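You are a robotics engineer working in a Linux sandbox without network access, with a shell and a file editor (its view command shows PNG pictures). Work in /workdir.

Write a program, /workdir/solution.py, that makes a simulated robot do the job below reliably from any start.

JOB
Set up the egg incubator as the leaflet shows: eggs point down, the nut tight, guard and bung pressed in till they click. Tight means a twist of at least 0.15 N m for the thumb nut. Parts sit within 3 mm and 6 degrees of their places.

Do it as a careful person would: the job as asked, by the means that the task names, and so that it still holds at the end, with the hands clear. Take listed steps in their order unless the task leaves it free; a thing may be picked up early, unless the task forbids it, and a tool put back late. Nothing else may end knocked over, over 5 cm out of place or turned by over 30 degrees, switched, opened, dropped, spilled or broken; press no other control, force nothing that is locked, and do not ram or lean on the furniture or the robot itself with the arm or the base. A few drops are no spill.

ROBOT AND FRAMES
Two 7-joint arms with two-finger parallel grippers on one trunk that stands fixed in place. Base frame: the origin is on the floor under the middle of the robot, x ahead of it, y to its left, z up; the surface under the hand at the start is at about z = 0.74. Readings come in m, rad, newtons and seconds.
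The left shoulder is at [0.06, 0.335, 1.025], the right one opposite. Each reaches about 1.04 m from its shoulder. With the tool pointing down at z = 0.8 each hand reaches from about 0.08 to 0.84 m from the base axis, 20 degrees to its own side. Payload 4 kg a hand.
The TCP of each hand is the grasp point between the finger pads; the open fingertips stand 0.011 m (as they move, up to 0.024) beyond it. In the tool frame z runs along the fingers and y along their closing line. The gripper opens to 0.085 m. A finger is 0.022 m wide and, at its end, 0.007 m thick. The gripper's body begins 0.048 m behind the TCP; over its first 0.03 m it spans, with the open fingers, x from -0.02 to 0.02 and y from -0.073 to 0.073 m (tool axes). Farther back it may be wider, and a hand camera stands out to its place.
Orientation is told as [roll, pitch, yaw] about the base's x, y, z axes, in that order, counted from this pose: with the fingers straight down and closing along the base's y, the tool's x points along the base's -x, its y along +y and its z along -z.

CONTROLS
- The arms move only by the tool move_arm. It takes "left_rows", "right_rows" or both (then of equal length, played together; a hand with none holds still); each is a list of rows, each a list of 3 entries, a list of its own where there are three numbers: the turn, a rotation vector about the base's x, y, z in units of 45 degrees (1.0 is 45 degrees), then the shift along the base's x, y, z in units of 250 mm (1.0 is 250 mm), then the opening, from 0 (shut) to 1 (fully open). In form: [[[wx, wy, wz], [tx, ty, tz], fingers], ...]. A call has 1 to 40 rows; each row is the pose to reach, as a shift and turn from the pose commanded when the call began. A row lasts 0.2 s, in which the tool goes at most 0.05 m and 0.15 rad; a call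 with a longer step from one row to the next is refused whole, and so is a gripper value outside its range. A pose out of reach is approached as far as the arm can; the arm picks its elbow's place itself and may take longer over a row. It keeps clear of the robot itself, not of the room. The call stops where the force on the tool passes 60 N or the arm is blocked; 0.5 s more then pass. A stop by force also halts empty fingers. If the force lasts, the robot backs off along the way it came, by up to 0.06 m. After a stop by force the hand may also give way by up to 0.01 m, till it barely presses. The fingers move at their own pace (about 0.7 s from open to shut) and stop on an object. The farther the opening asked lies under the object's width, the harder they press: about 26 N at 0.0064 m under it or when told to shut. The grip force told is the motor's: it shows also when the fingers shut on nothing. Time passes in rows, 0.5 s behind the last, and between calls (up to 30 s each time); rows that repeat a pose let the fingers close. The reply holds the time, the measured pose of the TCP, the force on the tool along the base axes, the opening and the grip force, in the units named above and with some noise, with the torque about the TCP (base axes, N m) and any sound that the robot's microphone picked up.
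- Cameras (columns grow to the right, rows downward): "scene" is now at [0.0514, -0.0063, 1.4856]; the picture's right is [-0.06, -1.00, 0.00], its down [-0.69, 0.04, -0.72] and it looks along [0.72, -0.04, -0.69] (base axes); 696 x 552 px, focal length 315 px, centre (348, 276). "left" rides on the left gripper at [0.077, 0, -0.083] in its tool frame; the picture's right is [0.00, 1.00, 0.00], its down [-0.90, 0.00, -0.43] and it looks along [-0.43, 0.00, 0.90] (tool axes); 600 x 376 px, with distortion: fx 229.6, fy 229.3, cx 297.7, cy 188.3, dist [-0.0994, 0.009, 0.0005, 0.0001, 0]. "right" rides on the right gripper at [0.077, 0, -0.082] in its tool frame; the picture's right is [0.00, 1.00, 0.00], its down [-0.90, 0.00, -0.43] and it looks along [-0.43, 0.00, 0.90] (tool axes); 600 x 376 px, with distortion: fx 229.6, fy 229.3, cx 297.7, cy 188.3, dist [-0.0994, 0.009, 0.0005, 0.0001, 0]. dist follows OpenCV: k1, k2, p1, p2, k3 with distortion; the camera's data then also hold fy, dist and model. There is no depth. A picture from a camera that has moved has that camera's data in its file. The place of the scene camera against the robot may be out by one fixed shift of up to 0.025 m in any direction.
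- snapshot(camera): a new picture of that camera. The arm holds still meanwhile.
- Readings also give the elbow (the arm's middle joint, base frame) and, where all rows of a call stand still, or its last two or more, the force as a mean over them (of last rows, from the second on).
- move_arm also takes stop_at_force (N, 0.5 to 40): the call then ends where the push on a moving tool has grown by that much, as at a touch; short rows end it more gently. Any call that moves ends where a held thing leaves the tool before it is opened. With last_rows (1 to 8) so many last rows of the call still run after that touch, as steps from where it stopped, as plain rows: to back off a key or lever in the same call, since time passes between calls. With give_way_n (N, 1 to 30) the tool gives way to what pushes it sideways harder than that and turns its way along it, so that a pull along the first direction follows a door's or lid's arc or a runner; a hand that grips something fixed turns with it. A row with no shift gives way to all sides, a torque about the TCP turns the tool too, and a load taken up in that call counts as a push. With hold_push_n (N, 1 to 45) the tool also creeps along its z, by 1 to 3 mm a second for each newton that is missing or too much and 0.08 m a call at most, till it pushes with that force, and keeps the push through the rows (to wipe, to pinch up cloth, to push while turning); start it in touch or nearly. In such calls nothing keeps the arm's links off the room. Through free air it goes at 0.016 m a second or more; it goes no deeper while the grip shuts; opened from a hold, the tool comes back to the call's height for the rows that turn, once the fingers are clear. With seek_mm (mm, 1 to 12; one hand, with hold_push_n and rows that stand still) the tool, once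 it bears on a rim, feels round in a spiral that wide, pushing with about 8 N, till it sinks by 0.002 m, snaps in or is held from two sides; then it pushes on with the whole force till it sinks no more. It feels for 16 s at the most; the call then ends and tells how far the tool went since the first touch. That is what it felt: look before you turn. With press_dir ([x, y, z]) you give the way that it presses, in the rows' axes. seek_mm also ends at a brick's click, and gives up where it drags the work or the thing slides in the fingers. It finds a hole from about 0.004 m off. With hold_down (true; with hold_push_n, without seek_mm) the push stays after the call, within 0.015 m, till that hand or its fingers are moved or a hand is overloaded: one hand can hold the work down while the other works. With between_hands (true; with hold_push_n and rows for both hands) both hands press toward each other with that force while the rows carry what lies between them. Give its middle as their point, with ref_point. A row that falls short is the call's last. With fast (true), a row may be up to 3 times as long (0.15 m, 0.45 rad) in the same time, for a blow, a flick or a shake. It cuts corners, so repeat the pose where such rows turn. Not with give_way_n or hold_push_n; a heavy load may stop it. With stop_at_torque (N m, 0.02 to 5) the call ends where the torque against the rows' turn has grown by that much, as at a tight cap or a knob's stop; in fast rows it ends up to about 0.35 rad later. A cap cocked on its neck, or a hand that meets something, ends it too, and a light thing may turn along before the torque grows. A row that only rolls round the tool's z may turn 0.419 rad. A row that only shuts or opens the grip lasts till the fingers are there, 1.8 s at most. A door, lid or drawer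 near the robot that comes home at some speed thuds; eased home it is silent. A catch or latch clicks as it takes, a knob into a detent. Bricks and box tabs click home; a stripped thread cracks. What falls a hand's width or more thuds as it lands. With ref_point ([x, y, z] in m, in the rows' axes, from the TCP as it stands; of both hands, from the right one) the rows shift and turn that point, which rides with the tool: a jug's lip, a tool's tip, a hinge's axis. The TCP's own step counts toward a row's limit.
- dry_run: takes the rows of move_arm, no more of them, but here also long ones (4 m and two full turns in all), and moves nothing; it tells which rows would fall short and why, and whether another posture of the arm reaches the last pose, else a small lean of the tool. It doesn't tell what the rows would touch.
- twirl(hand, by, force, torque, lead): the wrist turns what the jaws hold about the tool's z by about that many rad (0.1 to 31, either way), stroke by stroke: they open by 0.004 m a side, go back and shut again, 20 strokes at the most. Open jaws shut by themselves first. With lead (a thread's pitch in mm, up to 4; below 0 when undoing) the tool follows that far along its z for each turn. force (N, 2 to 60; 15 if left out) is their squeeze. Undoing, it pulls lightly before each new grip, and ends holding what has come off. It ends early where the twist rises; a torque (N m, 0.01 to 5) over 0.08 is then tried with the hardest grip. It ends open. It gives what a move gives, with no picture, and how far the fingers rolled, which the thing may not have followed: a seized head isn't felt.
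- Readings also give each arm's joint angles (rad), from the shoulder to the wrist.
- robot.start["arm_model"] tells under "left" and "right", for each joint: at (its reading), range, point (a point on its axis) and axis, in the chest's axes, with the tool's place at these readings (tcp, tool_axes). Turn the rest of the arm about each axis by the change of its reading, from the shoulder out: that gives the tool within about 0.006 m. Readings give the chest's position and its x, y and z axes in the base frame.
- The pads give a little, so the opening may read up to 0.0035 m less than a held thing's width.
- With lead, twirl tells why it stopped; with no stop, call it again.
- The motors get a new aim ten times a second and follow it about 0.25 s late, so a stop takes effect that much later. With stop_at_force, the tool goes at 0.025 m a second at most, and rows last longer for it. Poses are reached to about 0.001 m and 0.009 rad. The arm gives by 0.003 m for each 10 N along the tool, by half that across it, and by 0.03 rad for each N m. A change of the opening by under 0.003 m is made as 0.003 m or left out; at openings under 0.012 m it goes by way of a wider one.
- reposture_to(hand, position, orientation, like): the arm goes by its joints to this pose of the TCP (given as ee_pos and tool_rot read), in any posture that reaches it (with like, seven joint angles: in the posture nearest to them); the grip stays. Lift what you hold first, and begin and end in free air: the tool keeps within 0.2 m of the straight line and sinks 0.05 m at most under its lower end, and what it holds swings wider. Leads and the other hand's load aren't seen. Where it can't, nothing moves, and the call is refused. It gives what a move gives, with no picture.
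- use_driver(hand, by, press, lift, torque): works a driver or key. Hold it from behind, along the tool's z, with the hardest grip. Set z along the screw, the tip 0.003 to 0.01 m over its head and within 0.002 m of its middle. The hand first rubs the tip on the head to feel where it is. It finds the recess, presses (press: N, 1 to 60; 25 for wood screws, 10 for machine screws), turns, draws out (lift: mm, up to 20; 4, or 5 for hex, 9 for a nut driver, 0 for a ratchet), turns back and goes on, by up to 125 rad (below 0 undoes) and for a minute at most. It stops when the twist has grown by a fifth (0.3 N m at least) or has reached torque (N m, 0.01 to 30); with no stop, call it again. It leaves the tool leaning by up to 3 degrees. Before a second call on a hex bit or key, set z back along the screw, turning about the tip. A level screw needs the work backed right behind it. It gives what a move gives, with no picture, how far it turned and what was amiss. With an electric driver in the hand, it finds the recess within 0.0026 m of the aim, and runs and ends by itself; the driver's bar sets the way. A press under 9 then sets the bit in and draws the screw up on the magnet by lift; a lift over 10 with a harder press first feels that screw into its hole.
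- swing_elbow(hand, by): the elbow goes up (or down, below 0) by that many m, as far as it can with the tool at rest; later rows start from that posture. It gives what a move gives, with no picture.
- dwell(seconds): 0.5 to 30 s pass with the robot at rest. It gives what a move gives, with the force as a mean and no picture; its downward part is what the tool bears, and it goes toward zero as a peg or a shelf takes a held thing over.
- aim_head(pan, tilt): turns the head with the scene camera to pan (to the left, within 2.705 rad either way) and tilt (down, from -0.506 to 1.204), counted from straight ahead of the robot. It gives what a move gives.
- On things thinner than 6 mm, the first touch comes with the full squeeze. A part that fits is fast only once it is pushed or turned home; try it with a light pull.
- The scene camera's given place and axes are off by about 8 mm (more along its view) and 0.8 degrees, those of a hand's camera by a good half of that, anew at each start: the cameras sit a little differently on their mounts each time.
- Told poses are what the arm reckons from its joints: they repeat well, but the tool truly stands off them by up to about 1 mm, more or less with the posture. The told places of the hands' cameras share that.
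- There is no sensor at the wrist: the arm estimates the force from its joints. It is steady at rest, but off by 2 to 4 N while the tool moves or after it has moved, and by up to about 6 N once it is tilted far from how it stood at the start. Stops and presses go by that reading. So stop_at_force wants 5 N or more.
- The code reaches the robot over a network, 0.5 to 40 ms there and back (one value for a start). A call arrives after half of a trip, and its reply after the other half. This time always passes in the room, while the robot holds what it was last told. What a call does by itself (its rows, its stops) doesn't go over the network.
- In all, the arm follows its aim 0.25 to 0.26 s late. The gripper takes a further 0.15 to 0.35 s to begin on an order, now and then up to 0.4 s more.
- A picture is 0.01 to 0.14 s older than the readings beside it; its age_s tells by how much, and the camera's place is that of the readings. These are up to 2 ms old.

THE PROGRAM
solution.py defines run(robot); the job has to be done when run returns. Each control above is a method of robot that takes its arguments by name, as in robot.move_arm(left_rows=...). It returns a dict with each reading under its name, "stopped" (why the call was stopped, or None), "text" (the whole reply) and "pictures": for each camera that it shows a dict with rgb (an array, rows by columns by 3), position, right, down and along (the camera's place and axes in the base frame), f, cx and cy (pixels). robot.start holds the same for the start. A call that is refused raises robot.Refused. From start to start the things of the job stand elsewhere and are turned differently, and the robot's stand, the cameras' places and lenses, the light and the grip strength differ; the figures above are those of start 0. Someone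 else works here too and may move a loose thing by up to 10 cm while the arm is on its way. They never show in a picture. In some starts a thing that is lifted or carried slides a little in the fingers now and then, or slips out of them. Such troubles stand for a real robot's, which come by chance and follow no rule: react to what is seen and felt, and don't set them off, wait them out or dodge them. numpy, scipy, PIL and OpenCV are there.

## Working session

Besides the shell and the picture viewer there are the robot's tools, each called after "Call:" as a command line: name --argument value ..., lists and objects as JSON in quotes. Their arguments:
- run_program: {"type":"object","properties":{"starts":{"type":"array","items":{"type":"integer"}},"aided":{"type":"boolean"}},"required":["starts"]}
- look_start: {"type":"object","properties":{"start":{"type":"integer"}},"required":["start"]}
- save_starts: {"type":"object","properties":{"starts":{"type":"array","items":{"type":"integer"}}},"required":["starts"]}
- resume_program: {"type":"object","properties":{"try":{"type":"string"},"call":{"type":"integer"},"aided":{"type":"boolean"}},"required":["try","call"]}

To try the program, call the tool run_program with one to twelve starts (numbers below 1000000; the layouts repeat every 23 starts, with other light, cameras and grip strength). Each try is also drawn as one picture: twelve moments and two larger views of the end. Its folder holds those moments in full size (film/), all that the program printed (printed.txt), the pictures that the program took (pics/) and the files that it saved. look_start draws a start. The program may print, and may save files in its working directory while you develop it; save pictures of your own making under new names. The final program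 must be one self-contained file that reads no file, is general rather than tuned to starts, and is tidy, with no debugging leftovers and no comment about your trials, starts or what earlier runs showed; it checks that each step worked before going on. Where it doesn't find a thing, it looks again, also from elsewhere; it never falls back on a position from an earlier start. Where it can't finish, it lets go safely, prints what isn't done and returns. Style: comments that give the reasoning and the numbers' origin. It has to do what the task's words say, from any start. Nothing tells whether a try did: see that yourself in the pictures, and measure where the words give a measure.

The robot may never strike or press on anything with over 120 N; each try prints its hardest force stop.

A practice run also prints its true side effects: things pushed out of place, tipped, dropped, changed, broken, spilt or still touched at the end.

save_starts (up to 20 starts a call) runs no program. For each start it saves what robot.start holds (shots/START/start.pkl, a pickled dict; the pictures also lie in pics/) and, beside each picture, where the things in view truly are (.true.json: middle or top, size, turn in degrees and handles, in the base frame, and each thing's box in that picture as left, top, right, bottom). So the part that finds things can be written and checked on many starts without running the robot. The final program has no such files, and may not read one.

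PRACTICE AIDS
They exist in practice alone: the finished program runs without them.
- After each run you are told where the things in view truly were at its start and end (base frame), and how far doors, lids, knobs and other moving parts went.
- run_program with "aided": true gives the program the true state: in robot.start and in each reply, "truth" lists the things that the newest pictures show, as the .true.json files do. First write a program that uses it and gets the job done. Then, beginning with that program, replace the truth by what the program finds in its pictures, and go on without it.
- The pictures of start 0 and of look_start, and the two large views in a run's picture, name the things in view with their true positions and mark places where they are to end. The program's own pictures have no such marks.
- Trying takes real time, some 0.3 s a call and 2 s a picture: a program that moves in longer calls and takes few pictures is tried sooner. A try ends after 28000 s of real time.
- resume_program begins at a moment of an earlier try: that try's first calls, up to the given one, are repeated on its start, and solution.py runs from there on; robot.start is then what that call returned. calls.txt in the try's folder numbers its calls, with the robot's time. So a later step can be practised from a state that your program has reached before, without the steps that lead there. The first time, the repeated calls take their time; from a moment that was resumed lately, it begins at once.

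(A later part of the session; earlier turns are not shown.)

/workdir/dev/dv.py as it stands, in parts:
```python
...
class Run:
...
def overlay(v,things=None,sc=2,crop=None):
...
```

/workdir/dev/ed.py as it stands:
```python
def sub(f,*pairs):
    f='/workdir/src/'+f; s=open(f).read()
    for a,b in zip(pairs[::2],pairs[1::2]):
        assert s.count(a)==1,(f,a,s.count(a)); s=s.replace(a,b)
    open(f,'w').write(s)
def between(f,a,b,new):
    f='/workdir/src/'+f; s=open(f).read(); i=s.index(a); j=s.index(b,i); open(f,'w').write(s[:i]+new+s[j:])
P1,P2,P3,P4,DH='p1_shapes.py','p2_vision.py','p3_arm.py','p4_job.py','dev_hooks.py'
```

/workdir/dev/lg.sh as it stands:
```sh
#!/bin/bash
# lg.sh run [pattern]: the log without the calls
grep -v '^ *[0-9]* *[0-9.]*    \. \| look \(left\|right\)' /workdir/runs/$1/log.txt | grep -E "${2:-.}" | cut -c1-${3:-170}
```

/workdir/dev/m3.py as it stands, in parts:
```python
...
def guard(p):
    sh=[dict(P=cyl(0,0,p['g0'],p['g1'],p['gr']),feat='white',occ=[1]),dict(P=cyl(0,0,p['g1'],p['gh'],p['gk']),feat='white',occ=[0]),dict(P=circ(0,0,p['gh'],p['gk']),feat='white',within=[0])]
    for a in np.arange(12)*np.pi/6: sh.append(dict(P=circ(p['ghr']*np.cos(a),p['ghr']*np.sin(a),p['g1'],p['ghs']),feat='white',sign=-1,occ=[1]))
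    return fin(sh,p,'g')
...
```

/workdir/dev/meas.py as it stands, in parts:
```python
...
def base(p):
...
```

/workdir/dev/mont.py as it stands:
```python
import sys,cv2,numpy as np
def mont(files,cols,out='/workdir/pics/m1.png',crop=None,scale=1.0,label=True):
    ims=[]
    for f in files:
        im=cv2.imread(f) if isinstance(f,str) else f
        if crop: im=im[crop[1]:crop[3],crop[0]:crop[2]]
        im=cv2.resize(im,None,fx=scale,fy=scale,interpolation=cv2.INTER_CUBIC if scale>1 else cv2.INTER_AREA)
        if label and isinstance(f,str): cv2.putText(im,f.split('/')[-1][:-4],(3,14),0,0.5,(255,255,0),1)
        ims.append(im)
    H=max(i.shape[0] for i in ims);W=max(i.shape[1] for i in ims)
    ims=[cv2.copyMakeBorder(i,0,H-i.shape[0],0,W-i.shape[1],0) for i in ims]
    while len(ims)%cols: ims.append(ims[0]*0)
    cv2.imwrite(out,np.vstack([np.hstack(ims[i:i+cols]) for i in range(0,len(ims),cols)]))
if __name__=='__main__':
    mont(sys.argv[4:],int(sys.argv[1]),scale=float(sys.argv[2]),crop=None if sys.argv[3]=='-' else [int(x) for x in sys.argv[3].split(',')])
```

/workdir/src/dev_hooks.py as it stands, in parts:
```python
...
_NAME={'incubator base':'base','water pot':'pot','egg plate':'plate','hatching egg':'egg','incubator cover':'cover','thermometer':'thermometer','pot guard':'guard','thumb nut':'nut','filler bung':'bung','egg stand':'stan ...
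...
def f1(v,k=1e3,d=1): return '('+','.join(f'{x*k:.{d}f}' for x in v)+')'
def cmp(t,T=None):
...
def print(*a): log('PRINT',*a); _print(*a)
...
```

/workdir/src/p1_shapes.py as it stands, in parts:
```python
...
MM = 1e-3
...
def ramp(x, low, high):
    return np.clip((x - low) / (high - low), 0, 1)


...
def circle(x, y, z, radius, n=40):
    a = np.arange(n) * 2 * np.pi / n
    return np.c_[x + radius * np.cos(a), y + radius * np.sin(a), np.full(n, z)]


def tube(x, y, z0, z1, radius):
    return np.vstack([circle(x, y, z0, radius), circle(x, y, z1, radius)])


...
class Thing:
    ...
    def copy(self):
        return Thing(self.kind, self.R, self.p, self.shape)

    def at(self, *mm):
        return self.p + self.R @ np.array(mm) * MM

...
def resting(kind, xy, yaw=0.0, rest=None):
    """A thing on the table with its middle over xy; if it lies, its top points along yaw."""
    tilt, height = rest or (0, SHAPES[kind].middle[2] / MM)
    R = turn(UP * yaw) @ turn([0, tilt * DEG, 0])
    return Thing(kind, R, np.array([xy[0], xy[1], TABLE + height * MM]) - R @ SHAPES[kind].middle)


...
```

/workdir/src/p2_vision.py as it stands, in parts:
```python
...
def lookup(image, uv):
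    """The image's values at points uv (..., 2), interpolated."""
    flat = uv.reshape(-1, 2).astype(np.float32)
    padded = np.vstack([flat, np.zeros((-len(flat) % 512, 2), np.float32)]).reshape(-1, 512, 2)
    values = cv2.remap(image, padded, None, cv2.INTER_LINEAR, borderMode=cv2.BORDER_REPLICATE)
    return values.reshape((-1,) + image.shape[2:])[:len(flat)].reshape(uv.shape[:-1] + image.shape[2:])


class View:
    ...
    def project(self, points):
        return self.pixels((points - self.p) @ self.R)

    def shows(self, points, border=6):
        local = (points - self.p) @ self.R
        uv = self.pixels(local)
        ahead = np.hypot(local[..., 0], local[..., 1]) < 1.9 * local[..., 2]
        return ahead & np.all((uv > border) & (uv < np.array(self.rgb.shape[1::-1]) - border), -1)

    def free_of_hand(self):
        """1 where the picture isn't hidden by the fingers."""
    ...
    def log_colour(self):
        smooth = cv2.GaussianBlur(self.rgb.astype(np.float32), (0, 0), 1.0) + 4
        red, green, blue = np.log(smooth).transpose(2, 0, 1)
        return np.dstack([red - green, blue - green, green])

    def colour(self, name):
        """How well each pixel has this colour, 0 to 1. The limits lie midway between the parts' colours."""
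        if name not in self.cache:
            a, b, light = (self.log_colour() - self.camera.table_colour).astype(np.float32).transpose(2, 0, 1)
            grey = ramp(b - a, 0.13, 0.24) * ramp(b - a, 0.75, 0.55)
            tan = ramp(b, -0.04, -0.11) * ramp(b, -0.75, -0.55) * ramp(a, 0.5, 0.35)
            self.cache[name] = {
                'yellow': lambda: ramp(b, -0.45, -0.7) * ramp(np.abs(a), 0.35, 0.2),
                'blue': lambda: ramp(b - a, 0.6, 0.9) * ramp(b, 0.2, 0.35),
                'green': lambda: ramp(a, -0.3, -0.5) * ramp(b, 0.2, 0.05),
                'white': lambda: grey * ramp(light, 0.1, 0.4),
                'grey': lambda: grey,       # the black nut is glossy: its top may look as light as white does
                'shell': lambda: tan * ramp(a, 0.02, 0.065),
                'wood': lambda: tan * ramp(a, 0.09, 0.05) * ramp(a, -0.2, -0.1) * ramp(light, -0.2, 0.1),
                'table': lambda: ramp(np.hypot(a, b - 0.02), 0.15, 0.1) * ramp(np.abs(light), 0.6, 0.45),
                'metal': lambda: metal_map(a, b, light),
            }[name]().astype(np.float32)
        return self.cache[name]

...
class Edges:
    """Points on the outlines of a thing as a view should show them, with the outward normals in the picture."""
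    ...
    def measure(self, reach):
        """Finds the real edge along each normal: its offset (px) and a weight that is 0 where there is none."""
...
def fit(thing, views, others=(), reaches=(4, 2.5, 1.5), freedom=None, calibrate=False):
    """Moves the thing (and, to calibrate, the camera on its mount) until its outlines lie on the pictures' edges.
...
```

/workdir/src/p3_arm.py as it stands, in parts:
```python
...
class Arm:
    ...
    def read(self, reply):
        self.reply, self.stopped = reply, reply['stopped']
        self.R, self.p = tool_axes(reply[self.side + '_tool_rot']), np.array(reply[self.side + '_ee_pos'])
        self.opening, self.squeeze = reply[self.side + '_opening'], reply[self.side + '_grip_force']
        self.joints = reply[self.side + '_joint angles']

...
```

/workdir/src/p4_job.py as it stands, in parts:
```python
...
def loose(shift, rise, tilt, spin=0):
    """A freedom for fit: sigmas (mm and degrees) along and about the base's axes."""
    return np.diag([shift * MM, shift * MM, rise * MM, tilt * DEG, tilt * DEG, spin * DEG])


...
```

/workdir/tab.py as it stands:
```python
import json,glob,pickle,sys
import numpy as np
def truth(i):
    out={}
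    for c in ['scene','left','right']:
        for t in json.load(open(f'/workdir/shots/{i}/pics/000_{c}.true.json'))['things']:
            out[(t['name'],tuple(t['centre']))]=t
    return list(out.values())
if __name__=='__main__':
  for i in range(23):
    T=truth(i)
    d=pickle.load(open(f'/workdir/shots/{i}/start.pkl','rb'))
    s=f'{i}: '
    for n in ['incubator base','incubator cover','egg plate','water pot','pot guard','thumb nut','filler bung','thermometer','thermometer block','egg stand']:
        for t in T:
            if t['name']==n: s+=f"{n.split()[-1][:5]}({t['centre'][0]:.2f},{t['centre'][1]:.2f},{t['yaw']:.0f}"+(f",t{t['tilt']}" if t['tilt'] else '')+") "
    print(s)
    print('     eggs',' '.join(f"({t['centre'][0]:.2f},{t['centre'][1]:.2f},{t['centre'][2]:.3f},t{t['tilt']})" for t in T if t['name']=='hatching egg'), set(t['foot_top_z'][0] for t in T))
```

Call:
run_program --starts '[0,2,8,17]' --aided true

```text
start 0: the program ran to its end; ended at 1408 s after 726 calls; force stops 0; side effects: none; picture: runs/011_start0/film.png
truly, at the start (base frame, m): incubator base middle [0.599, 0.043, 0.772], turned -93.0 degrees; water pot middle [0.422, -0.021, 0.758], turned 25.0 degrees; egg plate middle [0.542, -0.242, 0.757], turned -89.0 degrees; hatching egg middle [0.701, -0.398, 0.768], turned -89.0 degrees; hatching egg middle [0.821, -0.303, 0.768], turned 86.0 degrees; hatching egg middle [0.801, -0.389, 0.768], turned 161.0 degrees; hatching egg middle [0.74, -0.462, 0.768], turned -101.0 degrees; hatching egg middle [0.438, -0.183, 0.768], turned -172.0 degrees; hatching egg middle [0.571, -0.445, 0.768], turned 156.0 degrees; incubator cover middle [0.698, 0.398, 0.784], turned 168.0 degrees; thermometer middle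 [0.517, -0.535, 0.755], turned -11.0 degrees; pot guard middle [0.448, -0.101, 0.752], turned 0.0 degrees; thumb nut middle [0.74, -0.105, 0.751], turned -82.0 degrees; filler bung middle [0.666, 0.259, 0.75], turned -178.0 degrees; egg stand middle [0.71, -0.275, 0.755], turned -90.0 degrees; thermometer block middle [0.64, -0.425, 0.755], turned -90.0 degrees
truly, at the end (base frame, m): incubator base middle [0.599, 0.043, 0.772], turned -93.0 degrees; water pot middle [0.605, 0.143, 0.78], turned 52.0 degrees; egg plate middle [0.597, 0.014, 0.799], turned -93.0 degrees; hatching egg middle [0.632, 0.074, 0.798], turned 73.0 degrees; hatching egg middle [0.563, -0.047, 0.798], turned 128.0 degrees; hatching egg middle [0.626, -0.05, 0.798], turned 114.0 degrees; hatching egg middle [0.568, 0.077, 0.798], turned 31.0 degrees; hatching egg middle [0.629, 0.012, 0.798], turned -85.0 degrees; hatching egg middle [0.565, 0.015, 0.798], turned -103.0 degrees; incubator cover middle [0.319, 0.18, 0.784], turned 135.0 degrees; thermometer middle [0.517, -0.535, 0.755], turned -11.0 degrees; pot guard middle [0.605, 0.143, 0.804], turned 26.0 degrees; thumb nut middle [0.596, -0.018, 0.799], turned -61.0 degrees; filler bung middle [0.666, 0.259, 0.75], turned -178.0 degrees; thermometer block middle [0.64, -0.425, 0.755], turned -90.0 degrees
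Trying again: the base is not where it was.
Trying again: the base is not where it was.
Trying again: the base is not where it was.
Trying again: the base is not where it was.
Trying again: the base is not where it was.
Trying again: the base is not where it was.
Trying again: the base is not where it was.
Trying again: the base is not where it was.
Trying again: the base is not where it was.
Trying again: the base is not where it was.
Stopped: the base is not where it was at the cover

start 2: the program ran to its end; ended at 614 s after 301 calls; force stops 0; side effects: none; picture: runs/011_start2/film.png
truly, at the start (base frame, m): incubator base middle [0.499, -0.158, 0.772], turned -171.0 degrees; water pot middle [0.509, 0.068, 0.758], turned -112.0 degrees; egg plate middle [0.523, -0.35, 0.757], turned 177.0 degrees; hatching egg middle [0.72, -0.26, 0.768], turned -16.0 degrees; hatching egg middle [0.729, -0.575, 0.768], turned -152.0 degrees; hatching egg middle [0.747, -0.496, 0.768], turned -148.0 degrees; hatching egg middle [0.761, -0.149, 0.768], turned -37.0 degrees; hatching egg middle [0.681, -0.378, 0.78], turned -90.0 degrees; hatching egg middle [0.563, -0.538, 0.768], turned 126.0 degrees; incubator cover middle [0.787, 0.241, 0.784], turned -173.0 degrees; thermometer middle [0.844, -0.388, 0.755], turned 95.0 degrees; pot guard middle [0.693, 0.0, 0.752], turned -1.0 degrees; thumb nut middle [0.549, 0.138, 0.751], turned 21.0 degrees; filler bung middle [0.728, 0.062, 0.75], turned 171.0 degrees; egg stand middle [0.713, -0.378, 0.755], turned -90.0 degrees; thermometer block middle [0.64, -0.525, 0.755], turned -90.0 degrees
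truly, at the end (base frame, m): incubator base middle [0.499, -0.158, 0.772], turned -171.0 degrees; water pot middle [0.598, -0.142, 0.78], turned -43.0 degrees; egg plate middle [0.47, -0.162, 0.799], turned -171.0 degrees; hatching egg middle [0.475, -0.194, 0.798], turned 9.0 degrees; hatching egg middle [0.536, -0.184, 0.798], turned -125.0 degrees; hatching egg middle [0.526, -0.121, 0.798], turned 161.0 degrees; hatching egg middle [0.403, -0.141, 0.798], turned -88.0 degrees; hatching egg middle [0.414, -0.204, 0.798], turned 69.0 degrees; hatching egg middle [0.464, -0.131, 0.798], turned 146.0 degrees; incubator cover middle [0.52, 0.26, 0.784], turned 90.0 degrees; thermometer middle [0.844, -0.388, 0.755], turned 95.0 degrees; pot guard middle [0.598, -0.142, 0.804], turned -52.0 degrees; thumb nut middle [0.439, -0.168, 0.799], turned 112.0 degrees; filler bung middle [0.728, 0.062, 0.75], turned 171.0 degrees; thermometer block middle [0.64, -0.525, 0.755], turned -90.0 degrees
Trying again: the base is not where it was.
Stopped: there is no free way for the left hand at the cover

start 8: the program ran to its end; ended at 330 s after 215 calls; force stops 0; side effects: none; picture: runs/011_start8/film.png
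truly, at the start (base frame, m): incubator base middle [0.478, -0.119, 0.772], turned -178.0 degrees; water pot middle [0.705, -0.029, 0.758], turned 35.0 degrees; egg plate middle [0.397, -0.396, 0.757], turned 132.0 degrees; hatching egg middle [0.711, -0.638, 0.76], turned 152.0 degrees; hatching egg middle [0.718, -0.133, 0.768], turned -50.0 degrees; hatching egg middle [0.645, -0.645, 0.768], turned 152.0 degrees; hatching egg middle [0.765, -0.568, 0.759], turned -147.0 degrees; hatching egg middle [0.676, -0.261, 0.768], turned 64.0 degrees; hatching egg middle [0.826, -0.48, 0.768], turned -70.0 degrees; incubator cover middle [0.655, 0.259, 0.784], turned -35.0 degrees; thermometer middle [0.601, -0.283, 0.755], turned 35.0 degrees; pot guard middle [0.742, 0.043, 0.752], turned 90.0 degrees; thumb nut middle [0.575, 0.029, 0.751], turned -116.0 degrees; filler bung middle [0.783, -0.267, 0.75], turned 39.0 degrees; egg stand middle [0.71, -0.425, 0.755], turned -90.0 degrees; thermometer block middle [0.64, -0.575, 0.755], turned -90.0 degrees
truly, at the end (base frame, m): incubator base middle [0.478, -0.119, 0.772], turned -178.0 degrees; water pot middle [0.578, -0.115, 0.78], turned 7.0 degrees; egg plate middle [0.448, -0.121, 0.799], turned -177.0 degrees; hatching egg middle [0.711, -0.638, 0.76], turned 152.0 degrees; hatching egg middle [0.718, -0.133, 0.768], turned -50.0 degrees; hatching egg middle [0.645, -0.645, 0.768], turned 152.0 degrees; hatching egg middle [0.765, -0.568, 0.759], turned -147.0 degrees; hatching egg middle [0.676, -0.261, 0.768], turned 64.0 degrees; hatching egg middle [0.826, -0.48, 0.768], turned -70.0 degrees; incubator cover middle [0.655, 0.259, 0.784], turned -35.0 degrees; thermometer middle [0.601, -0.283, 0.755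], turned 35.0 degrees; pot guard middle [0.578, -0.115, 0.804], turned 49.0 degrees; thumb nut middle [0.575, 0.029, 0.751], turned -116.0 degrees; filler bung middle [0.783, -0.267, 0.75], turned 39.0 degrees; thermometer block middle [0.64, -0.575, 0.755], turned -90.0 degrees
Trying again: the nut is not between the fingers.
Trying again: the nut is not between the fingers.
Trying again: the nut is not between the fingers.
Trying again: the nut is not between the fingers.
Trying again: the nut is not between the fingers.
Trying again: the nut is not between the fingers.
Trying again: the nut is not between the fingers.
Trying again: the nut is not between the fingers.
Trying again: the nut is not between the fingers.
Trying again: the nut is not between the fingers.
Stopped: the nut is not between the fingers at the thumb nut

start 17: the program ran to its end; ended at 1502 s after 739 calls; force stops 0; side effects: none; picture: runs/011_start17/film.png
truly, at the start (base frame, m): incubator base middle [0.639, 0.009, 0.772], turned 113.0 degrees; water pot middle [0.507, 0.26, 0.758], turned -18.0 degrees; egg plate middle [0.447, -0.276, 0.757], turned -71.0 degrees; hatching egg middle [0.742, -0.398, 0.768], turned -14.0 degrees; hatching egg middle [0.799, -0.314, 0.768], turned -78.0 degrees; hatching egg middle [0.628, -0.507, 0.768], turned -119.0 degrees; hatching egg middle [0.441, -0.061, 0.768], turned 148.0 degrees; hatching egg middle [0.543, -0.441, 0.768], turned -30.0 degrees; hatching egg middle [0.735, -0.465, 0.768], turned 86.0 degrees; incubator cover middle [0.57, 0.443, 0.784], turned -21.0 degrees; thermometer middle [0.6, -0.364, 0.769], turned -98.0 degrees; pot guard middle [0.336, 0.02, 0.752], turned -148.0 degrees; thumb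 nut middle [0.637, 0.209, 0.751], turned 68.0 degrees; filler bung middle [0.807, 0.236, 0.75], turned 98.0 degrees; thermometer block middle [0.599, -0.365, 0.755], turned -98.0 degrees; egg stand middle [0.71, -0.275, 0.755], turned -90.0 degrees
truly, at the end (base frame, m): incubator base middle [0.639, 0.009, 0.772], turned 113.0 degrees; water pot middle [0.678, -0.083, 0.78], turned -145.0 degrees; egg plate middle [0.628, 0.037, 0.799], turned 113.0 degrees; hatching egg middle [0.632, 0.106, 0.798], turned 143.0 degrees; hatching egg middle [0.682, -0.007, 0.798], turned -113.0 degrees; hatching egg middle [0.623, -0.033, 0.798], turned -66.0 degrees; hatching egg middle [0.657, 0.049, 0.798], turned -53.0 degrees; hatching egg middle [0.598, 0.024, 0.798], turned 128.0 degrees; hatching egg middle [0.574, 0.081, 0.798], turned -55.0 degrees; incubator cover middle [0.481, 0.341, 0.784], turned 0.0 degrees; thermometer middle [0.6, -0.364, 0.769], turned -98.0 degrees; pot guard middle [0.678, -0.083, 0.804], turned 11.0 degrees; thumb nut middle [0.615, 0.065, 0.799], turned 165.0 degrees; filler bung middle [0.807, 0.236, 0.75], turned 98.0 degrees; thermometer block middle [0.599, -0.365, 0.755], turned -98.0 degrees
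Trying again: the base is not where it was.
Trying again: the base is not where it was.
Trying again: the base is not where it was.
Trying again: the base is not where it was.
Trying again: the base is not where it was.
Trying again: the base is not where it was.
Trying again: the base is not where it was.
Trying again: the base is not where it was.
Trying again: the base is not where it was.
Trying again: the base is not where it was.
Stopped: the base is not where it was at the cover
```

```bash
cd /workdir; dev/lg.sh 011_start0 'STEP|PLAN|load|lower|inspect|LOST|PRINT' 200 | head -62 | cut -c1-185
```

```text
   0    0.0 STEP 0 finding the parts cpu 0 real 0
  32   45.4 STEP 1 the pot cpu 15 real 61
  32   45.4 PLAN pot (421.5,-21.1,740.0) left cost 1.2 pitch 0 w 46 room 12 Seat (604.7,142.8,762.0) t0 0.3s
  42   72.4 load pot:0.00(605.0,142.7,831.2) t0.4 err(-0.0,-0.2,0.2) T0 px 0.55 slip (0.4,0.0,-0.1) (-0.1,-0.1,-0.0) illus (-0.3,0.0,0.2) (-0.1,-0.7,-0.0) 
  44   73.8 load pot:0.00(604.2,142.7,783.7) t0.4 err(0.2,-0.5,-0.3) T0 px 0.51 slip (0.4,0.1,-0.1) (-0.0,-0.1,0.0) illus (-0.3,0.0,0.2) (-0.1,-0.7,-0.0) 
  48   79.1 lower pot True before (0.1,-0.3,11.2) (-0.1,0.0,-0.1) after (0.4,-0.3,0.4) F (-2.3,2.8,5.9) 
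  52   82.7 inspect pot:0.82(605.3,143.2,761.7) t1.3 err(0.2,-0.2,-0.3) T0 off seat (1.0,0.3,0.2) dyaw 0.0
  52   82.7 STEP 2 the guard cpu 17 real 95
  52   82.7 PLAN guard (447.8,-101.3,740.0) left cost 1.4 pitch 0 w 16 room 12 Seat (605.3,143.2,791.7) t0 0.2s
  62   95.4 load guard:0.00(606.1,143.8,861.5) t0.3 err(0.2,-0.2,0.0) T1 px 0.27 slip (0.2,0.1,-0.3) (0.1,-0.5,0.0) illus (0.2,-0.1,-0.1) (-0.0,-0.1,-0.0) 
  64   96.8 load guard:0.00(604.5,142.8,812.2) t0.3 err(-0.4,-0.2,0.7) T1 px 0.37 slip (0.2,-0.2,-0.0) (0.1,-0.5,-0.0) illus (0.2,-0.1,-0.1) (-0.0,-0.1,-0.0) 
  68  101.6 lower guard True before (0.5,0.1,9.5) (0.2,-0.5,0.2) after (0.2,-0.0,1.1) F (-1.4,0.7,5.4) 
  72  104.5 inspect guard:0.77(605.3,142.2,793.2) t0.5 err(0.3,-1.0,-0.3) T0 off seat (0.6,-0.1,1.1) dyaw 0.0
  80  121.3 STEP 3 the egg plate cpu 18 real 131
  80  121.3 PLAN plate (542.1,-241.3,740.0) right cost 0.3 pitch 0 w 16 room 12 Seat (597.7,12.7,781.5) t0 0.3s
  91  140.7 load plate:0.00(597.3,12.6,851.0) t0.3 err(0.2,-0.3,-0.0) T0 dy-0.8 px 0.20 slip (0.1,0.2,0.1) (-0.1,-0.0,-0.1) illus (-0.1,0.1,-0.2) (-0.0,-0.4,-0.0) 
  93  142.0 load plate:0.00(598.9,13.8,818.5) t0.2 err(1.0,0.8,-0.5) T0 dy0.2 px 0.21 slip (0.0,0.1,0.2) (-0.1,-0.0,-0.1) illus (-0.1,0.1,-0.2) (-0.0,-0.4,-0.0) 
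  97  148.5 lower plate True before (-0.1,-0.3,24.6) (0.0,0.2,0.1) after (0.3,0.4,-0.6) F (-2.0,0.9,4.5) 
 101  151.4 inspect plate:0.77(598.5,14.2,782.1) t0.5 err(0.7,0.3,0.1) T0 dy0.3 off seat (-0.0,0.5,0.0) dyaw 0.1
 101  151.4 STEP 4 the thumb nut cpu 19 real 165
 101  151.4 PLAN nut (740.1,-105.1,740.0) right cost 0.7 pitch 7 w 26 room 12 Seat (597.1,-17.2,788.1) t0 0.4s
 112  164.7 load nut:0.00(597.4,-17.2,858.7) t0.3 err(0.4,0.8,1.7) T0 px 0.15 slip (-0.3,-0.3,-0.6) (0.0,-0.0,0.0) illus (0.3,0.1,-0.4) (0.0,-0.3,-0.0) 
 114  166.1 load nut:0.00(596.2,-17.5,817.7) t0.2 err(0.3,0.5,1.7) T0 px 0.18 slip (-0.3,-0.3,-0.5) (0.0,-0.1,0.0) illus (0.3,0.1,-0.4) (0.0,-0.3,-0.0) 
 118  171.4 lower nut True before (0.5,-0.0,18.8) (0.1,0.2,0.3) after (-0.1,0.1,7.2) F (-1.2,-3.3,6.4) 
 122  174.7 inspect nut:0.88(596.8,-17.3,795.4) t0.6 err(0.9,0.8,1.4) T0 off seat (0.2,0.0,7.0) dyaw 0.0
 133  375.9 inspect nut:0.83(596.8,-17.5,789.3) t0.2 err(0.8,0.5,1.3) T0 off seat (-0.3,-0.0,0.8) dyaw -0.0
 133  375.9 STEP 5 egg 1 cpu 21 real 493
 133  375.9 PLAN egg (571.0,-445.6,740.0) right cost 2.2 pitch 0 w 43 room 12 Seat (566.6,15.7,773.1) t0 1.9s
 144  393.9 load egg:0.00(566.7,15.1,842.6) t0.2 err(0.6,0.2,1.3) T0 px 0.21 slip (0.1,0.3,0.2) (0.0,-0.6,-0.0) illus (0.1,0.1,-0.0) (-0.0,1.8,0.0) 
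 146  395.3 load egg:0.00(565.7,16.2,797.7) t0.2 err(0.6,0.1,2.4) T0 px 0.21 slip (0.1,0.3,0.3) (0.0,-0.2,-0.0) illus (0.1,0.1,-0.0) (-0.0,1.8,0.0) 
 150  401.8 lower egg True before (-0.3,-0.2,12.5) (0.1,0.2,-0.2) after (0.2,-0.1,-0.7) F (-0.2,0.3,2.7) 
 154  404.6 inspect egg:0.78(566.3,14.3,773.2) t3.5 err(1.2,1.0,2.8) T1 off seat (0.3,0.5,0.0) dyaw -1.2
 154  404.6 STEP 6 egg 2 cpu 24 real 523
 154  404.6 PLAN egg (437.9,-182.5,740.0) right cost 2.5 pitch 0 w 43 room 12 Seat (629.8,12.4,773.1) t0 1.6s
 166  424.9 load egg:0.00(629.2,12.4,843.0) t0.2 err(0.1,0.3,1.7) T1 px 0.14 slip (0.2,-0.1,0.2) (-0.0,-0.8,-0.0) illus (0.2,0.0,-0.1) (0.0,1.9,0.0) 
 168  426.4 load egg:0.00(630.6,12.7,797.4) t0.2 err(0.5,0.6,2.1) T1 px 0.07 slip (0.1,-0.0,0.2) (-0.0,-0.6,-0.0) illus (0.2,0.0,-0.1) (0.0,1.9,0.0) 
 172  432.9 lower egg True before (0.3,0.7,12.7) (0.1,0.0,-0.1) after (-0.5,-0.0,-1.1) F (-1.8,-0.7,0.5) 
 176  435.7 inspect egg:0.91(631.5,13.1,772.4) t2.9 err(1.3,0.4,2.1) T1 off seat (-0.3,-0.2,-1.0) dyaw 0.1
 176  435.7 STEP 7 egg 3 cpu 27 real 555
 176  435.7 PLAN egg (740.3,-463.3,740.0) right cost 4.5 pitch 7 w 43 room 12 Seat (569.7,77.7,773.4) t0 1.2s
 187  454.7 load egg:0.00(569.2,77.3,843.0) t0.3 err(0.2,0.4,1.7) T0 px 0.22 slip (0.1,0.3,0.2) (0.0,-0.8,0.0) illus (-0.0,0.1,-0.0) (-0.0,1.5,-0.0) 
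 189  456.1 load egg:0.00(568.7,78.0,797.5) t0.2 err(0.7,-0.1,2.2) T0 px 0.23 slip (0.1,0.3,0.2) (0.0,-0.7,-0.0) illus (-0.0,0.1,-0.0) (-0.0,1.5,-0.0) 
 193  462.4 lower egg True before (0.4,-0.4,11.8) (0.2,0.1,-0.0) after (0.0,-0.2,-0.1) F (-1.4,-1.2,1.5) 
 197  465.3 inspect egg:0.91(570.3,78.2,772.6) t2.5 err(1.2,0.8,2.3) T2 off seat (0.3,-0.8,-1.4) dyaw 0.1
 197  465.3 STEP 8 egg 4 cpu 30 real 591
 197  465.3 PLAN egg (802.3,-390.1,740.0) right cost 5.2 pitch 15 w 43 room 12 Seat (626.0,-48.7,774.0) t0 1.1s
 208  482.4 load egg:0.00(625.6,-48.3,843.7) t0.3 err(0.5,0.7,2.4) T0 px 0.28 slip (0.0,-0.2,-0.1) (0.0,-0.5,0.0) illus (0.1,0.1,-0.2) (0.0,1.1,0.0) 
 210  483.8 load egg:0.00(628.2,-49.6,798.4) t0.2 err(0.1,0.4,2.1) T0 px 0.24 slip (0.1,-0.1,0.0) (-0.0,-0.7,-0.0) illus (0.1,0.1,-0.2) (0.0,1.1,0.0) 
 214  490.5 lower egg True before (-0.7,0.1,13.1) (-0.0,-0.2,0.1) after (0.0,-0.2,-0.7) F (-1.1,-0.2,1.2) 
 218  493.6 inspect egg:0.87(626.7,-50.6,772.6) t1.8 err(0.8,0.3,2.3) T2 off seat (-0.1,0.5,-0.8) dyaw 0.4
 218  493.6 STEP 9 egg 5 cpu 32 real 621
 218  493.6 PLAN egg (822.0,-304.5,740.0) right cost 6.1 pitch 15 w 43 room 12 Seat (563.0,-46.3,773.4) t0 0.7s
 229  509.8 load egg:0.00(562.3,-46.3,843.6) t0.0 err(0.3,-0.3,2.3) T0 px 0.13 slip (0.0,-0.1,-0.0) (0.0,-0.8,0.0) illus (0.1,0.1,-0.3) (-0.0,1.0,0.0) 
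 231  511.2 load egg:0.00(563.6,-47.6,798.2) t0.3 err(0.5,0.4,1.9) T1 px 0.16 slip (0.1,-0.1,0.1) (0.0,-0.8,0.0) illus (0.1,0.1,-0.3) (-0.0,1.0,0.0) 
 235  517.9 lower egg True before (0.1,-0.2,13.3) (-0.1,-0.3,-0.0) after (-0.1,0.4,-1.6) F (-0.5,-1.7,2.4) 
 239  520.9 inspect egg:0.88(563.4,-47.2,772.7) t1.6 err(0.3,0.6,2.4) T0 off seat (0.4,0.1,-1.3) dyaw 0.1
 239  520.9 STEP 10 egg 6 cpu 34 real 655
 239  520.9 PLAN egg (701.5,-399.0,740.0) right cost 10.1 pitch 7 w 43 room 12 Seat (633.1,74.2,774.0) t0 0.3s
 252  543.0 load egg:0.00(632.6,74.2,843.3) t0.3 err(0.7,0.3,2.0) T1 px 0.39 slip (0.1,-0.2,-0.6) (0.0,0.1,0.0) illus (0.1,0.0,-0.3) (0.0,0.7,0.0) 
 254  544.5 load egg:0.00(632.9,74.7,798.5) t0.4 err(0.0,0.6,2.2) T1 px 0.38 slip (0.1,-0.2,-0.4) (-0.0,0.1,0.0) illus (0.1,0.0,-0.3) (0.0,0.7,0.0) 
 258  551.1 lower egg True before (0.0,0.1,13.5) (-0.2,0.2,-0.2) after (-0.2,0.0,-0.5) F (-1.7,-0.6,2.7) 
 262  553.9 inspect egg:0.90(634.1,74.7,771.9) t2.2 err(1.2,0.3,1.6) T1 off seat (-0.3,-0.6,-1.1) dyaw 0.2
```

```bash
cd /workdir && grep -h "twirl\|heard" runs/011_start0/log.txt | cut -c1-260; dev/lg.sh 011_start8 'LOST' | head -3;  dev/lg.sh 011_start2 'LOST|PRINT|PLAN cover|load cover'; dev/lg.sh 011_start17 'LOST|PLAN cover' | head -4
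```

```text
  78  118.3    . move_ l 27 {'stop_at_force': 28} (605.4,142.8,840.7) (0.0,0.0,-150.3) F (-1.4,1.2,4.0) op 0.0 21.1 q   stopped in row 26 (left hand): the force on the tool changed by as much as was asked; the commanded pose now l ['heard: snap']
 128  240.7    . twirl r 0 {'by': 12, 'lead': 1, 'torque': 0.22} (596.6,-17.3,828.0) (0.8,-0.3,-177.3) F (-2.1,0.4,2.7) op 38.4 0.0 q  M(-0.04,-0.46,0.04)  ['fingers rolled: 12.008', 'strokes: 6']
 129  290.1    . twirl r 0 {'by': 12, 'lead': 1, 'torque': 0.22} (596.8,-17.2,826.8) (0.0,0.5,35.4) F (-0.5,0.4,-0.4) op 38.4 0.2 q  M(-0.13,-0.26,-0.16)  ['fingers rolled: 12.008', 'strokes: 5']
 130  348.1    . twirl r 0 {'by': 12, 'lead': 1, 'torque': 0.22} (596.6,-17.6,824.7) (0.9,0.1,67.5) F (-0.5,0.1,0.4) op 37.2 0.0 q  M(0.02,-0.18,-0.17)  ['fingers rolled: 12.008', 'strokes: 5']
 131  374.2    . twirl r 0 {'by': 12, 'lead': 1, 'torque': 0.22} (595.7,-17.8,824.7) (-0.5,-0.6,-172.9) F (-0.7,0.3,2.0) op 37.2 0.0 q  M(-0.10,-0.25,-0.17) the twist at the wrist rose to the torque asked for ['fingers rolled: 1.606', 'strokes: 3']
 110  175.2 refit [110] LOST nut:0.87(574.7,28.9,740.0) t0.0 err(-0.3,-0.1,0.0) T0 rate 0.41 moved 
 121  191.0 refit [121] LOST nut:0.88(575.0,28.9,740.0) t0.0 err(-0.0,-0.1,0.0) T0 rate 0.46 moved 
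 132  206.8 refit [132] LOST nut:0.88(574.7,28.8,740.0) t0.0 err(-0.3,-0.2,0.0) T0 rate 0.43 moved 
 281  574.2 PLAN cover (787.3,240.2,740.0) left cost 2.2 pitch 15 w 12 room 12 Seat (499.0,-158.9,783.9) t0 0.0s
 292  596.2 load cover:0.00(499.7,-159.7,853.4) t0.3 err(-0.5,-0.6,-0.6) T0 dy-0.0 px 0.09 slip (-0.0,-0.0,0.1) (-0.0,0.0,-0.0) illus (0.3,-0.0,-0.3) (0.0,0.0,0.0) 
 292  596.2 refit [292] LOST base:0.81(499.0,-158.9,739.9) t0.0 err(0.0,-0.9,-0.1) T0 dy0.1 rate 0.17 moved 
 292  596.2 PRINT Trying again: the base is not where it was.
 293  597.5 PRINT Stopped: there is no free way for the left hand at the cover
 295  603.1 load cover:0.00(519.7,259.7,809.6) t0.1 err(-0.3,-0.2,4.6) T0 dy0.0 px 3.11 slip (0.1,0.1,-4.4) (0.1,0.1,-0.2) illus (0.3,-0.0,-0.3) (0.0,0.0,0.0) APPLIED cov
 272  604.4 PLAN cover (569.1,443.0,740.0) left cost 1.3 pitch -7 w 12 room 12 Seat (638.6,9.1,784.3) t0 0.0s
 283  628.5 refit [283] LOST base:0.93(638.6,9.1,740.3) t0.0 err(-0.4,0.1,0.3) T0 dy0.3 rate 0.16 moved 
 289  645.6 refit [287, 289] LOST base:0.17(638.6,9.1,740.3) t0.0 err(-0.4,0.1,0.3) T0 dy0.3 rate 0.17 moved 
 291  652.1 refit [287, 289, 291] LOST base:0.18(638.6,9.1,740.3) t0.0 err(-0.4,0.1,0.3) T0 dy0.3 rate 0.18 moved 
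```

```bash
cd /workdir && cat > dev/v2.py <<'E'
exec(open('/workdir/dev/dv.py').read().split("if __name__")[0])
ims=[]
r=Run('011_start2'); ims.append(overlay(r(292),[],1.3)); ims.append(overlay(r(292),None,1.3))
r=Run('011_start17'); ims.append(overlay(r(283),[],1.3))
r=Run('011_start8'); ims.append(overlay(r(110),None,4,(200,190,395,312)))
mont(ims,2)
E
python3 dev/v2.py; sed -n '/^ 29[2-5]/p' runs/011_start2/log.txt | cut -c1-200
```

```text
 292  596.2 look left
 292  596.2 load cover:0.00(499.7,-159.7,853.4) t0.3 err(-0.5,-0.6,-0.6) T0 dy-0.0 px 0.09 slip (-0.0,-0.0,0.1) (-0.0,0.0,-0.0) illus (0.3,-0.0,-0.3) (0.0,0.0,0.0) 
 292  596.2 refit [292] LOST base:0.81(499.0,-158.9,739.9) t0.0 err(0.0,-0.9,-0.1) T0 dy0.1 rate 0.17 moved 
 292  596.2 PRINT Trying again: the base is not where it was.
 293  597.5    . move_ l 2  (494.4,-160.2,952.4) (0.0,15.1,-170.9) F (-0.2,1.6,-4.4) op 14.0 24.9 q    
 293  597.5 PRINT Stopped: there is no free way for the left hand at the cover
 294  603.1    . move_ l 20  (519.6,264.8,908.2) (-0.2,15.0,90.1) F (-0.3,0.2,-4.5) op 14.0 25.9 q (-0.6,0.7,-0.8,1.7,0.3,1.0,1.3)   
 295  603.1 look left
 295  603.1 load cover:0.00(519.7,259.7,809.6) t0.1 err(-0.3,-0.2,4.6) T0 dy0.0 px 3.11 slip (0.1,0.1,-4.4) (0.1,0.1,-0.2) illus (0.3,-0.0,-0.3) (0.0,0.0,0.0) APPLIED cover:0.00(519.8,259.7,805.2) t0.
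```

View /workdir/pics/m1.png

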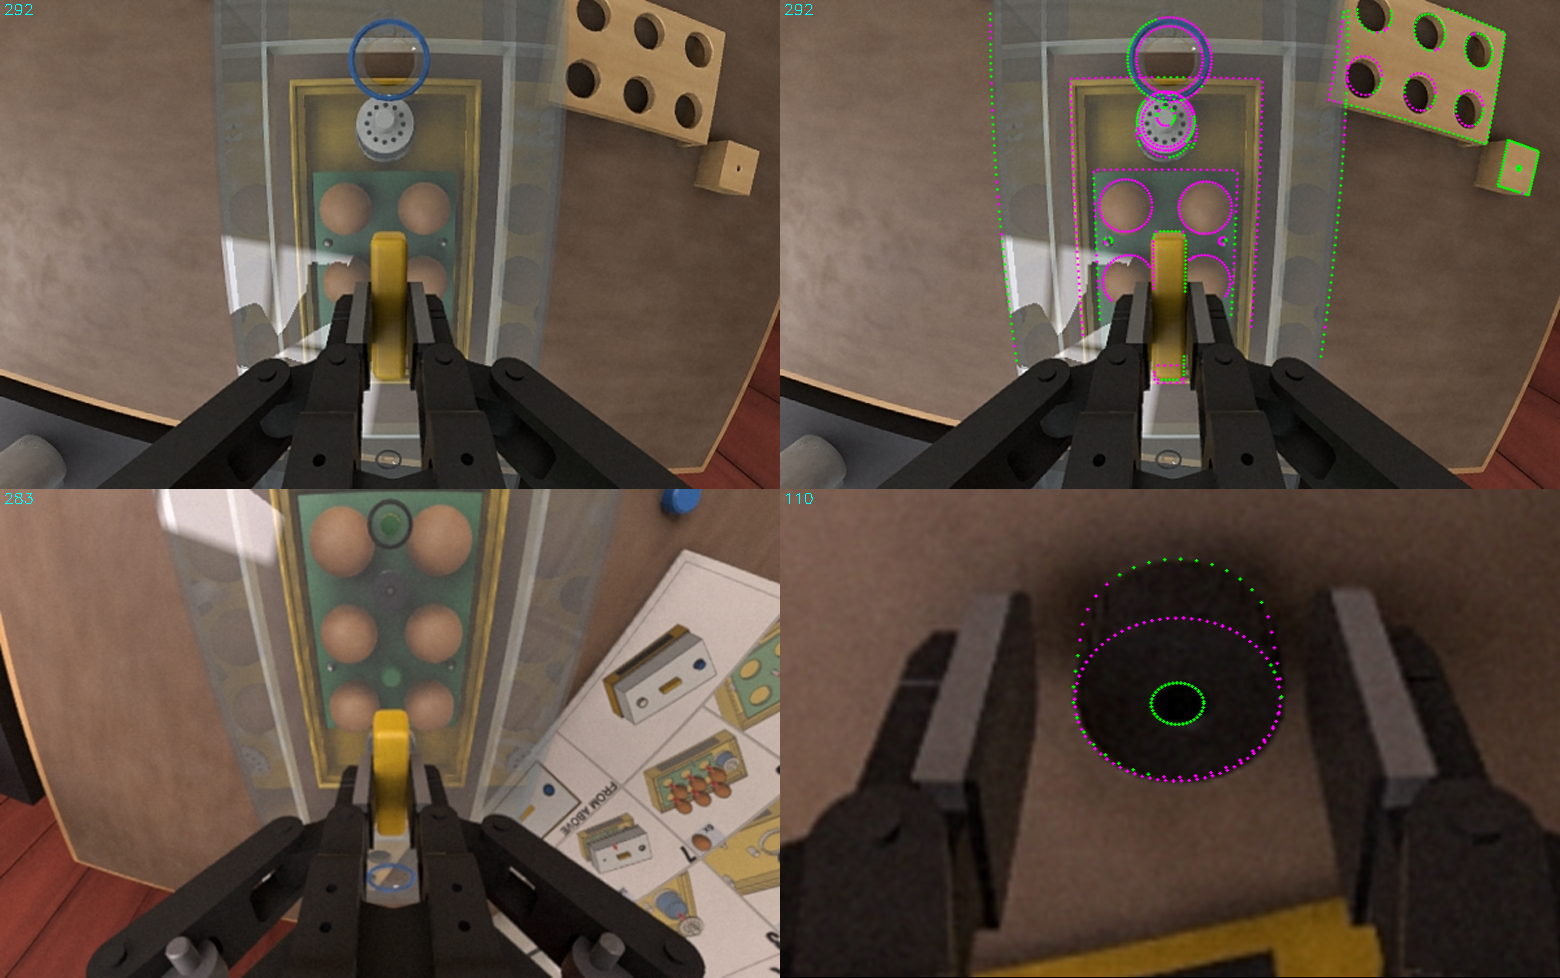

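```bash
cd /workdir && cat > dev/t4.py <<'E'
exec(open('/workdir/dev/dv.py').read().split("if __name__")[0])
for name in ['011_start0','011_start2','011_start17']:
    r=Run(name); ns=[n for n in r.meta if r.meta[n]['held'] and r.meta[n]['held'][0]=='cover'][:3]
    for n in ns:
        v=r(n); base=[t for t in v.things if t.kind=='base'][0]; L=v.log_colour()-v.camera.table_colour
        def col(P):
            P=np.array([base.at(*p) for p in P]); P=P[v.shows(P)]; P=P[lookup(v.free_of_hand(),v.project(P))>.5]
            return f1(np.median(lookup(L,v.project(P)),0),1,2) if len(P) else '-'
        print(name,n,'rim',col([(x,s*79,50.5) for x in range(-130,131,10) for s in(-1,1)]),'floor',col([(x,s*45,22) for x in range(-125,-70,10) for s in(-1,1)]),'table',col([(x,s*135,0) for x in range(-130,131,10) for s in(-1,1)]))
        old=v.colour; v.colour=lambda name: np.ones(v.rgb.shape[:2],np.float32)
        b=base.copy(); fit(b,[v],[t for t in v.things if t is not base],(6,4,2.5,1.5),loose(3,1,0,1)); print('    ',cmp(b,v.truth),round(b.seen,2))
        pl=[t for t in v.things if t.kind=='plate'][0];  b=pl.copy(); fit(b,[v],[t for t in v.things if t is not pl],(6,4,2.5,1.5),loose(3,1,0,1)); print('    ',cmp(b,v.truth),round(b.seen,2))
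E
python3 dev/t4.py; dev/lg.sh 011_start0 'refit.*egg' | head -9
```

```text
011_start0 273 rim (-0.11,-0.13,0.24) floor (-0.10,-0.21,0.26) table (-0.18,0.11,0.27)
     base:0.85(598.7,43.0,740.2) t0.0 err(-0.3,-0.0,0.2) T0 dy-0.1 0.45
     plate:0.72(597.1,14.7,782.9) t0.0 err(0.1,0.7,0.9) T0 dy0.0 0.43
011_start0 277 rim (-0.11,-0.16,0.30) floor (-0.15,-0.07,0.48) table (-0.19,0.14,0.46)
     base:0.76(598.8,43.3,740.6) t0.0 err(-0.2,0.3,0.6) T0 dy0.0 0.55
     plate:0.68(597.3,13.4,781.7) t0.0 err(0.3,-0.6,-0.3) T0 dy0.2 0.44
011_start0 279 rim (-0.13,-0.04,0.13) floor (-0.18,0.12,0.64) table (-0.15,0.10,0.06)
     base:0.72(598.5,43.3,739.6) t0.0 err(-0.5,0.3,-0.4) T0 dy-0.1 0.6
     plate:0.56(597.0,14.0,781.7) t0.0 err(0.0,-0.0,-0.3) T0 dy0.1 0.28
011_start2 292 rim (-0.10,-0.10,0.24) floor (-0.09,-0.15,0.03) table (-0.15,0.09,0.12)
     base:0.86(498.0,-157.9,740.2) t0.0 err(-1.0,0.1,0.2) T0 dy0.1 0.49
     plate:0.75(469.4,-162.3,782.6) t0.0 err(-0.6,-0.3,0.6) T0 dy0.3 0.33
 135  381.1 refit [135] egg:0.86(570.9,-444.9,740.0) t0.0 err(-0.1,0.1,-0.3) T0 moved (-0.1,0.7,0.0)
 139  385.7 refit [139] egg:0.69(570.8,-445.2,740.0) t0.0 err(-0.2,-0.2,-0.3) T0 moved (-0.1,-0.3,0.0)
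 139  385.7 refit [135, 139] egg:0.89(571.4,-445.3,741.6) t0.0 err(0.4,-0.3,1.3) T0 moved (0.6,-0.4,1.6)
 157  412.4 refit [157] egg:0.85(438.4,-182.3,740.0) t0.0 err(0.4,0.7,-0.3) T0 moved (0.5,0.2,0.0)
 161  416.9 refit [161] egg:0.73(438.3,-182.7,740.0) t0.0 err(0.3,0.3,-0.3) T0 moved (-0.1,-0.4,0.0)
 161  416.9 refit [157, 161] egg:0.85(438.4,-183.2,741.8) t0.0 err(0.4,-0.2,1.5) T0 moved (0.0,-0.9,1.8)
 178  440.5 refit [178] egg:0.87(740.4,-461.6,740.0) t0.0 err(0.4,0.4,-0.3) T0 moved (0.1,1.7,0.0)
 182  445.1 refit [182] egg:0.69(739.8,-462.0,740.0) t0.0 err(-0.2,0.0,-0.3) T0 moved (-0.6,-0.3,0.0)
 182  445.1 refit [178, 182] egg:0.86(740.4,-462.4,742.0) t0.0 err(0.4,-0.4,1.7) T0 moved (0.1,-0.8,2.0)Traceback (most recent call last):
  File "/workdir/dev/t4.py", line 9, in <module>
    print(name,n,'rim',col([(x,s*79,50.5) for x in range(-130,131,10) for s in(-1,1)]),'floor',col([(x,s*45,22) for x in range(-125,-70,10) for s in(-1,1)]),'table',col([(x,s*135,0) for x in range(-130,131,10) for s in(-1,1)]))
                       ~~~^^^^^^^^^^^^^^^^^^^^^^^^^^^^^^^^^^^^^^^^^^^^^^^^^^^^^^^^^^^^
  File "/workdir/dev/t4.py", line 7, in col
    P=np.array([base.at(*p) for p in P]); P=P[v.shows(P)]; P=P[lookup(v.free_of_hand(),v.project(P))>.5]
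                                                               ~~~~~~^^^^^^^^^^^^^^^^^^^^^^^^^^^^^^^
  File "<string>", line 313, in lookup
cv2.error: OpenCV(4.12.0) /io/opencv/modules/imgproc/src/imgwarp.cpp:1703: error: (-215:Assertion failed) !_map1.empty() in function 'remap'
```

```bash
cd /workdir && python3 - <<'E'
exec(open('/workdir/dev/ed.py').read())
sub(P2,"""                'grey': lambda: grey,       # the black nut is glossy: its top may look as light as white does
""","""                # The nut is glossy: its top looks anything from black to as light as the white guard.
                'grey': lambda: np.maximum(grey, ramp(light, -0.9, -1.3) * ramp(b - a, 0, 0.1) * ramp(b - a, 0.75, 0.55)),
""")
E
cat > dev/dims.py <<'E'
exec(open('/workdir/dev/dv.py').read().split("if __name__")[0])
from scipy.optimize import least_squares
def egg(z0,L,r,c1,c2):
    t=np.linspace(0.1,np.pi-.1,26); R=r*np.sin(t)*(1-c1*np.cos(t)+c2*np.cos(t)**2)
    return [np.vstack([circle(0,0,z,q,32) for z,q in zip(z0+L/2*(1-np.cos(t)),R)])]
M={'egg':(egg,[0,55.6,21.1,.15,.05]),
 'nut':(lambda r,z,rb,zb,rt,z0,z1:[circle(0,0,z,r),circle(0,0,zb,rb),tube(0,0,z0,z1,rt)],[12.9,22,3.3,22,13.2,8.5,21]),
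 'guard':(lambda r,z,rk,zk:[circle(0,0,z,r),circle(0,0,zk,rk)],[23.1,9,6.8,25]),
 'pot':(lambda r,z,ri,zi:[tube(0,0,.5,z,r),circle(0,0,zi,ri)],[23,36,19.5,36]),
 'bung':(lambda r,z0,z1:[np.vstack([tube(0,0,z0,z1-1,r),circle(0,0,z1,r-1)])],[13.3,6,20])}
for kind in sys.argv[2:]:
    f,x0=M[kind]; data=[]; objs=[]
    for d in sorted(glob.glob('runs/'+sys.argv[1])):
        r=Run(os.path.basename(d)); seen={}
        for n in sorted(r.meta):
            m=r.meta[n]
            for x in m['truth']:
                if _NAME[x['name']]==kind and x['tilt']==0 and abs(x['foot_top_z'][0]-.74)<.001 and np.linalg.norm(m['p']-x['centre'])<.2 and not m['held'] and len(m['things'])>5:
                    seen.setdefault((tuple(x['centre']),m['side']),[]).append(n)
        for (c,side),ns in seen.items():
            vs=[r(n) for n in ns[:6]]; t=resting(kind,c[:2]); o=[q for q in vs[0].things if np.linalg.norm(q.middle-t.middle)>.02]
            fit(t,vs,o)
            if t.score<.5 or len(vs)<2: continue
            for v in vs:
                e=Edges(v,t,[q for q in v.things if np.linalg.norm(q.middle-t.middle)>.02])
                if len(e.uv)<10: continue
                off,w=e.measure(3.5); v.cache={}
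                data.append((len(objs),v,e.index,e.normals,e.uv+off[:,None]*e.normals,w))
            objs.append(t.p.copy())
        r.c={}
    k=len(x0)
    def res(x):
        out=[]; P=f(*x[:k])
        for i,v,idx,nrm,uv,w in data:
            p=objs[i]+np.r_[x[k+2*i:k+2*i+2],0]*MM; r_=np.zeros(len(uv))
            for j in np.unique(idx):
                c=idx==j; r_[c]=np.sum(nrm[c]*uv[c],1)-(nrm[c]@v.project(P[j]*MM+p).T).max(1)
            out.append(r_*np.sqrt(w))
        return np.r_[np.concatenate(out),(x[:k]-x0)/np.maximum(np.abs(x0)*.15,.1 if kind=='egg' else 1)*np.where(np.abs(x0)<1e-9,.1,1)]
    x=np.r_[x0,np.zeros(2*len(objs))]; s=least_squares(res,x,loss='cauchy',f_scale=.5,max_nfev=12,diff_step=None)
    print(kind,len(objs),len(data),'from',x0,'to',s.x[:k].round(2),'mad',np.median(np.abs(res(x))).round(3),np.median(np.abs(s.fun)).round(3),flush=True)
E
time python3 dev/dims.py '01[01]_*' nut guard pot bung egg
```

```text
nut 8 23 from [12.9, 22, 3.3, 22, 13.2, 8.5, 21] to [13.06 22.35  3.4  22.36 13.26  8.89 22.03] mad 0.295 0.215
guard 10 26 from [23.1, 9, 6.8, 25] to [23.13  8.92  6.58 25.05] mad 0.238 0.209
pot 8 16 from [23, 36, 19.5, 36] to [22.77 36.95 19.46 36.56] mad 0.284 0.248
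bung 5 13 from [13.3, 6, 20] to [13.18  6.15 19.97] mad 0.253 0.218
egg 26 88 from [0, 55.6, 21.1, 0.15, 0.05] to [-7.800e-01  5.848e+01  2.111e+01  1.500e-01  2.000e-02] mad 0.376 0.247
real	0m12.998s
user	0m15.122s
sys	0m0.377s
```

```bash
cd /workdir && python3 - <<'E'
from tab import truth
s=set()
for i in (0,8,17,18):
    for t in truth(i): s.add((t['name'],tuple(t['size']),t['tilt'],tuple(t['foot_top_z']),t['centre'][2]))
for x in sorted(s): print(x)
E
sed -i 's/def egg(z0,L,r,c1,c2):/def egg(L,r,c1,c2,z0=0):/; s/(egg,\[0,55.6/(egg,[55.6/' dev/dims.py; python3 dev/dims.py '01[01]_*' egg
```

```text
('egg plate', (0.186, 0.124, 0.034), 0, (0.74, 0.774), 0.757)
('egg stand', (0.186, 0.12, 0.03), 0, (0.74, 0.77), 0.755)
('filler bung', (0.027, 0.027, 0.02), 0, (0.74, 0.76), 0.75)
('hatching egg', (0.043, 0.043, 0.055), 0, (0.74, 0.795), 0.768)
('hatching egg', (0.043, 0.043, 0.055), 79, (0.725, 0.795), 0.76)
('hatching egg', (0.043, 0.043, 0.055), 79, (0.728, 0.791), 0.759)
('incubator base', (0.28, 0.16, 0.064), 0, (0.74, 0.804), 0.772)
('incubator cover', (0.27, 0.15, 0.088), 0, (0.74, 0.828), 0.784)
('pot guard', (0.046, 0.045, 0.025), 0, (0.74, 0.765), 0.752)
('thermometer', (0.03, 0.03, 0.047), 2, (0.744, 0.793), 0.769)
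('thermometer', (0.03, 0.03, 0.047), 90, (0.74, 0.77), 0.755)
('thermometer', (0.03, 0.03, 0.047), 180, (0.74, 0.787), 0.763)
('thermometer block', (0.05, 0.05, 0.03), 0, (0.74, 0.77), 0.755)
('thumb nut', (0.026, 0.026, 0.022), 0, (0.74, 0.762), 0.751)
('water pot', (0.046, 0.046, 0.036), 0, (0.74, 0.776), 0.758)
egg 26 88 from [55.6, 21.1, 0.15, 0.05] to [5.757e+01 2.113e+01 1.400e-01 4.000e-02] mad 0.376 0.251
```

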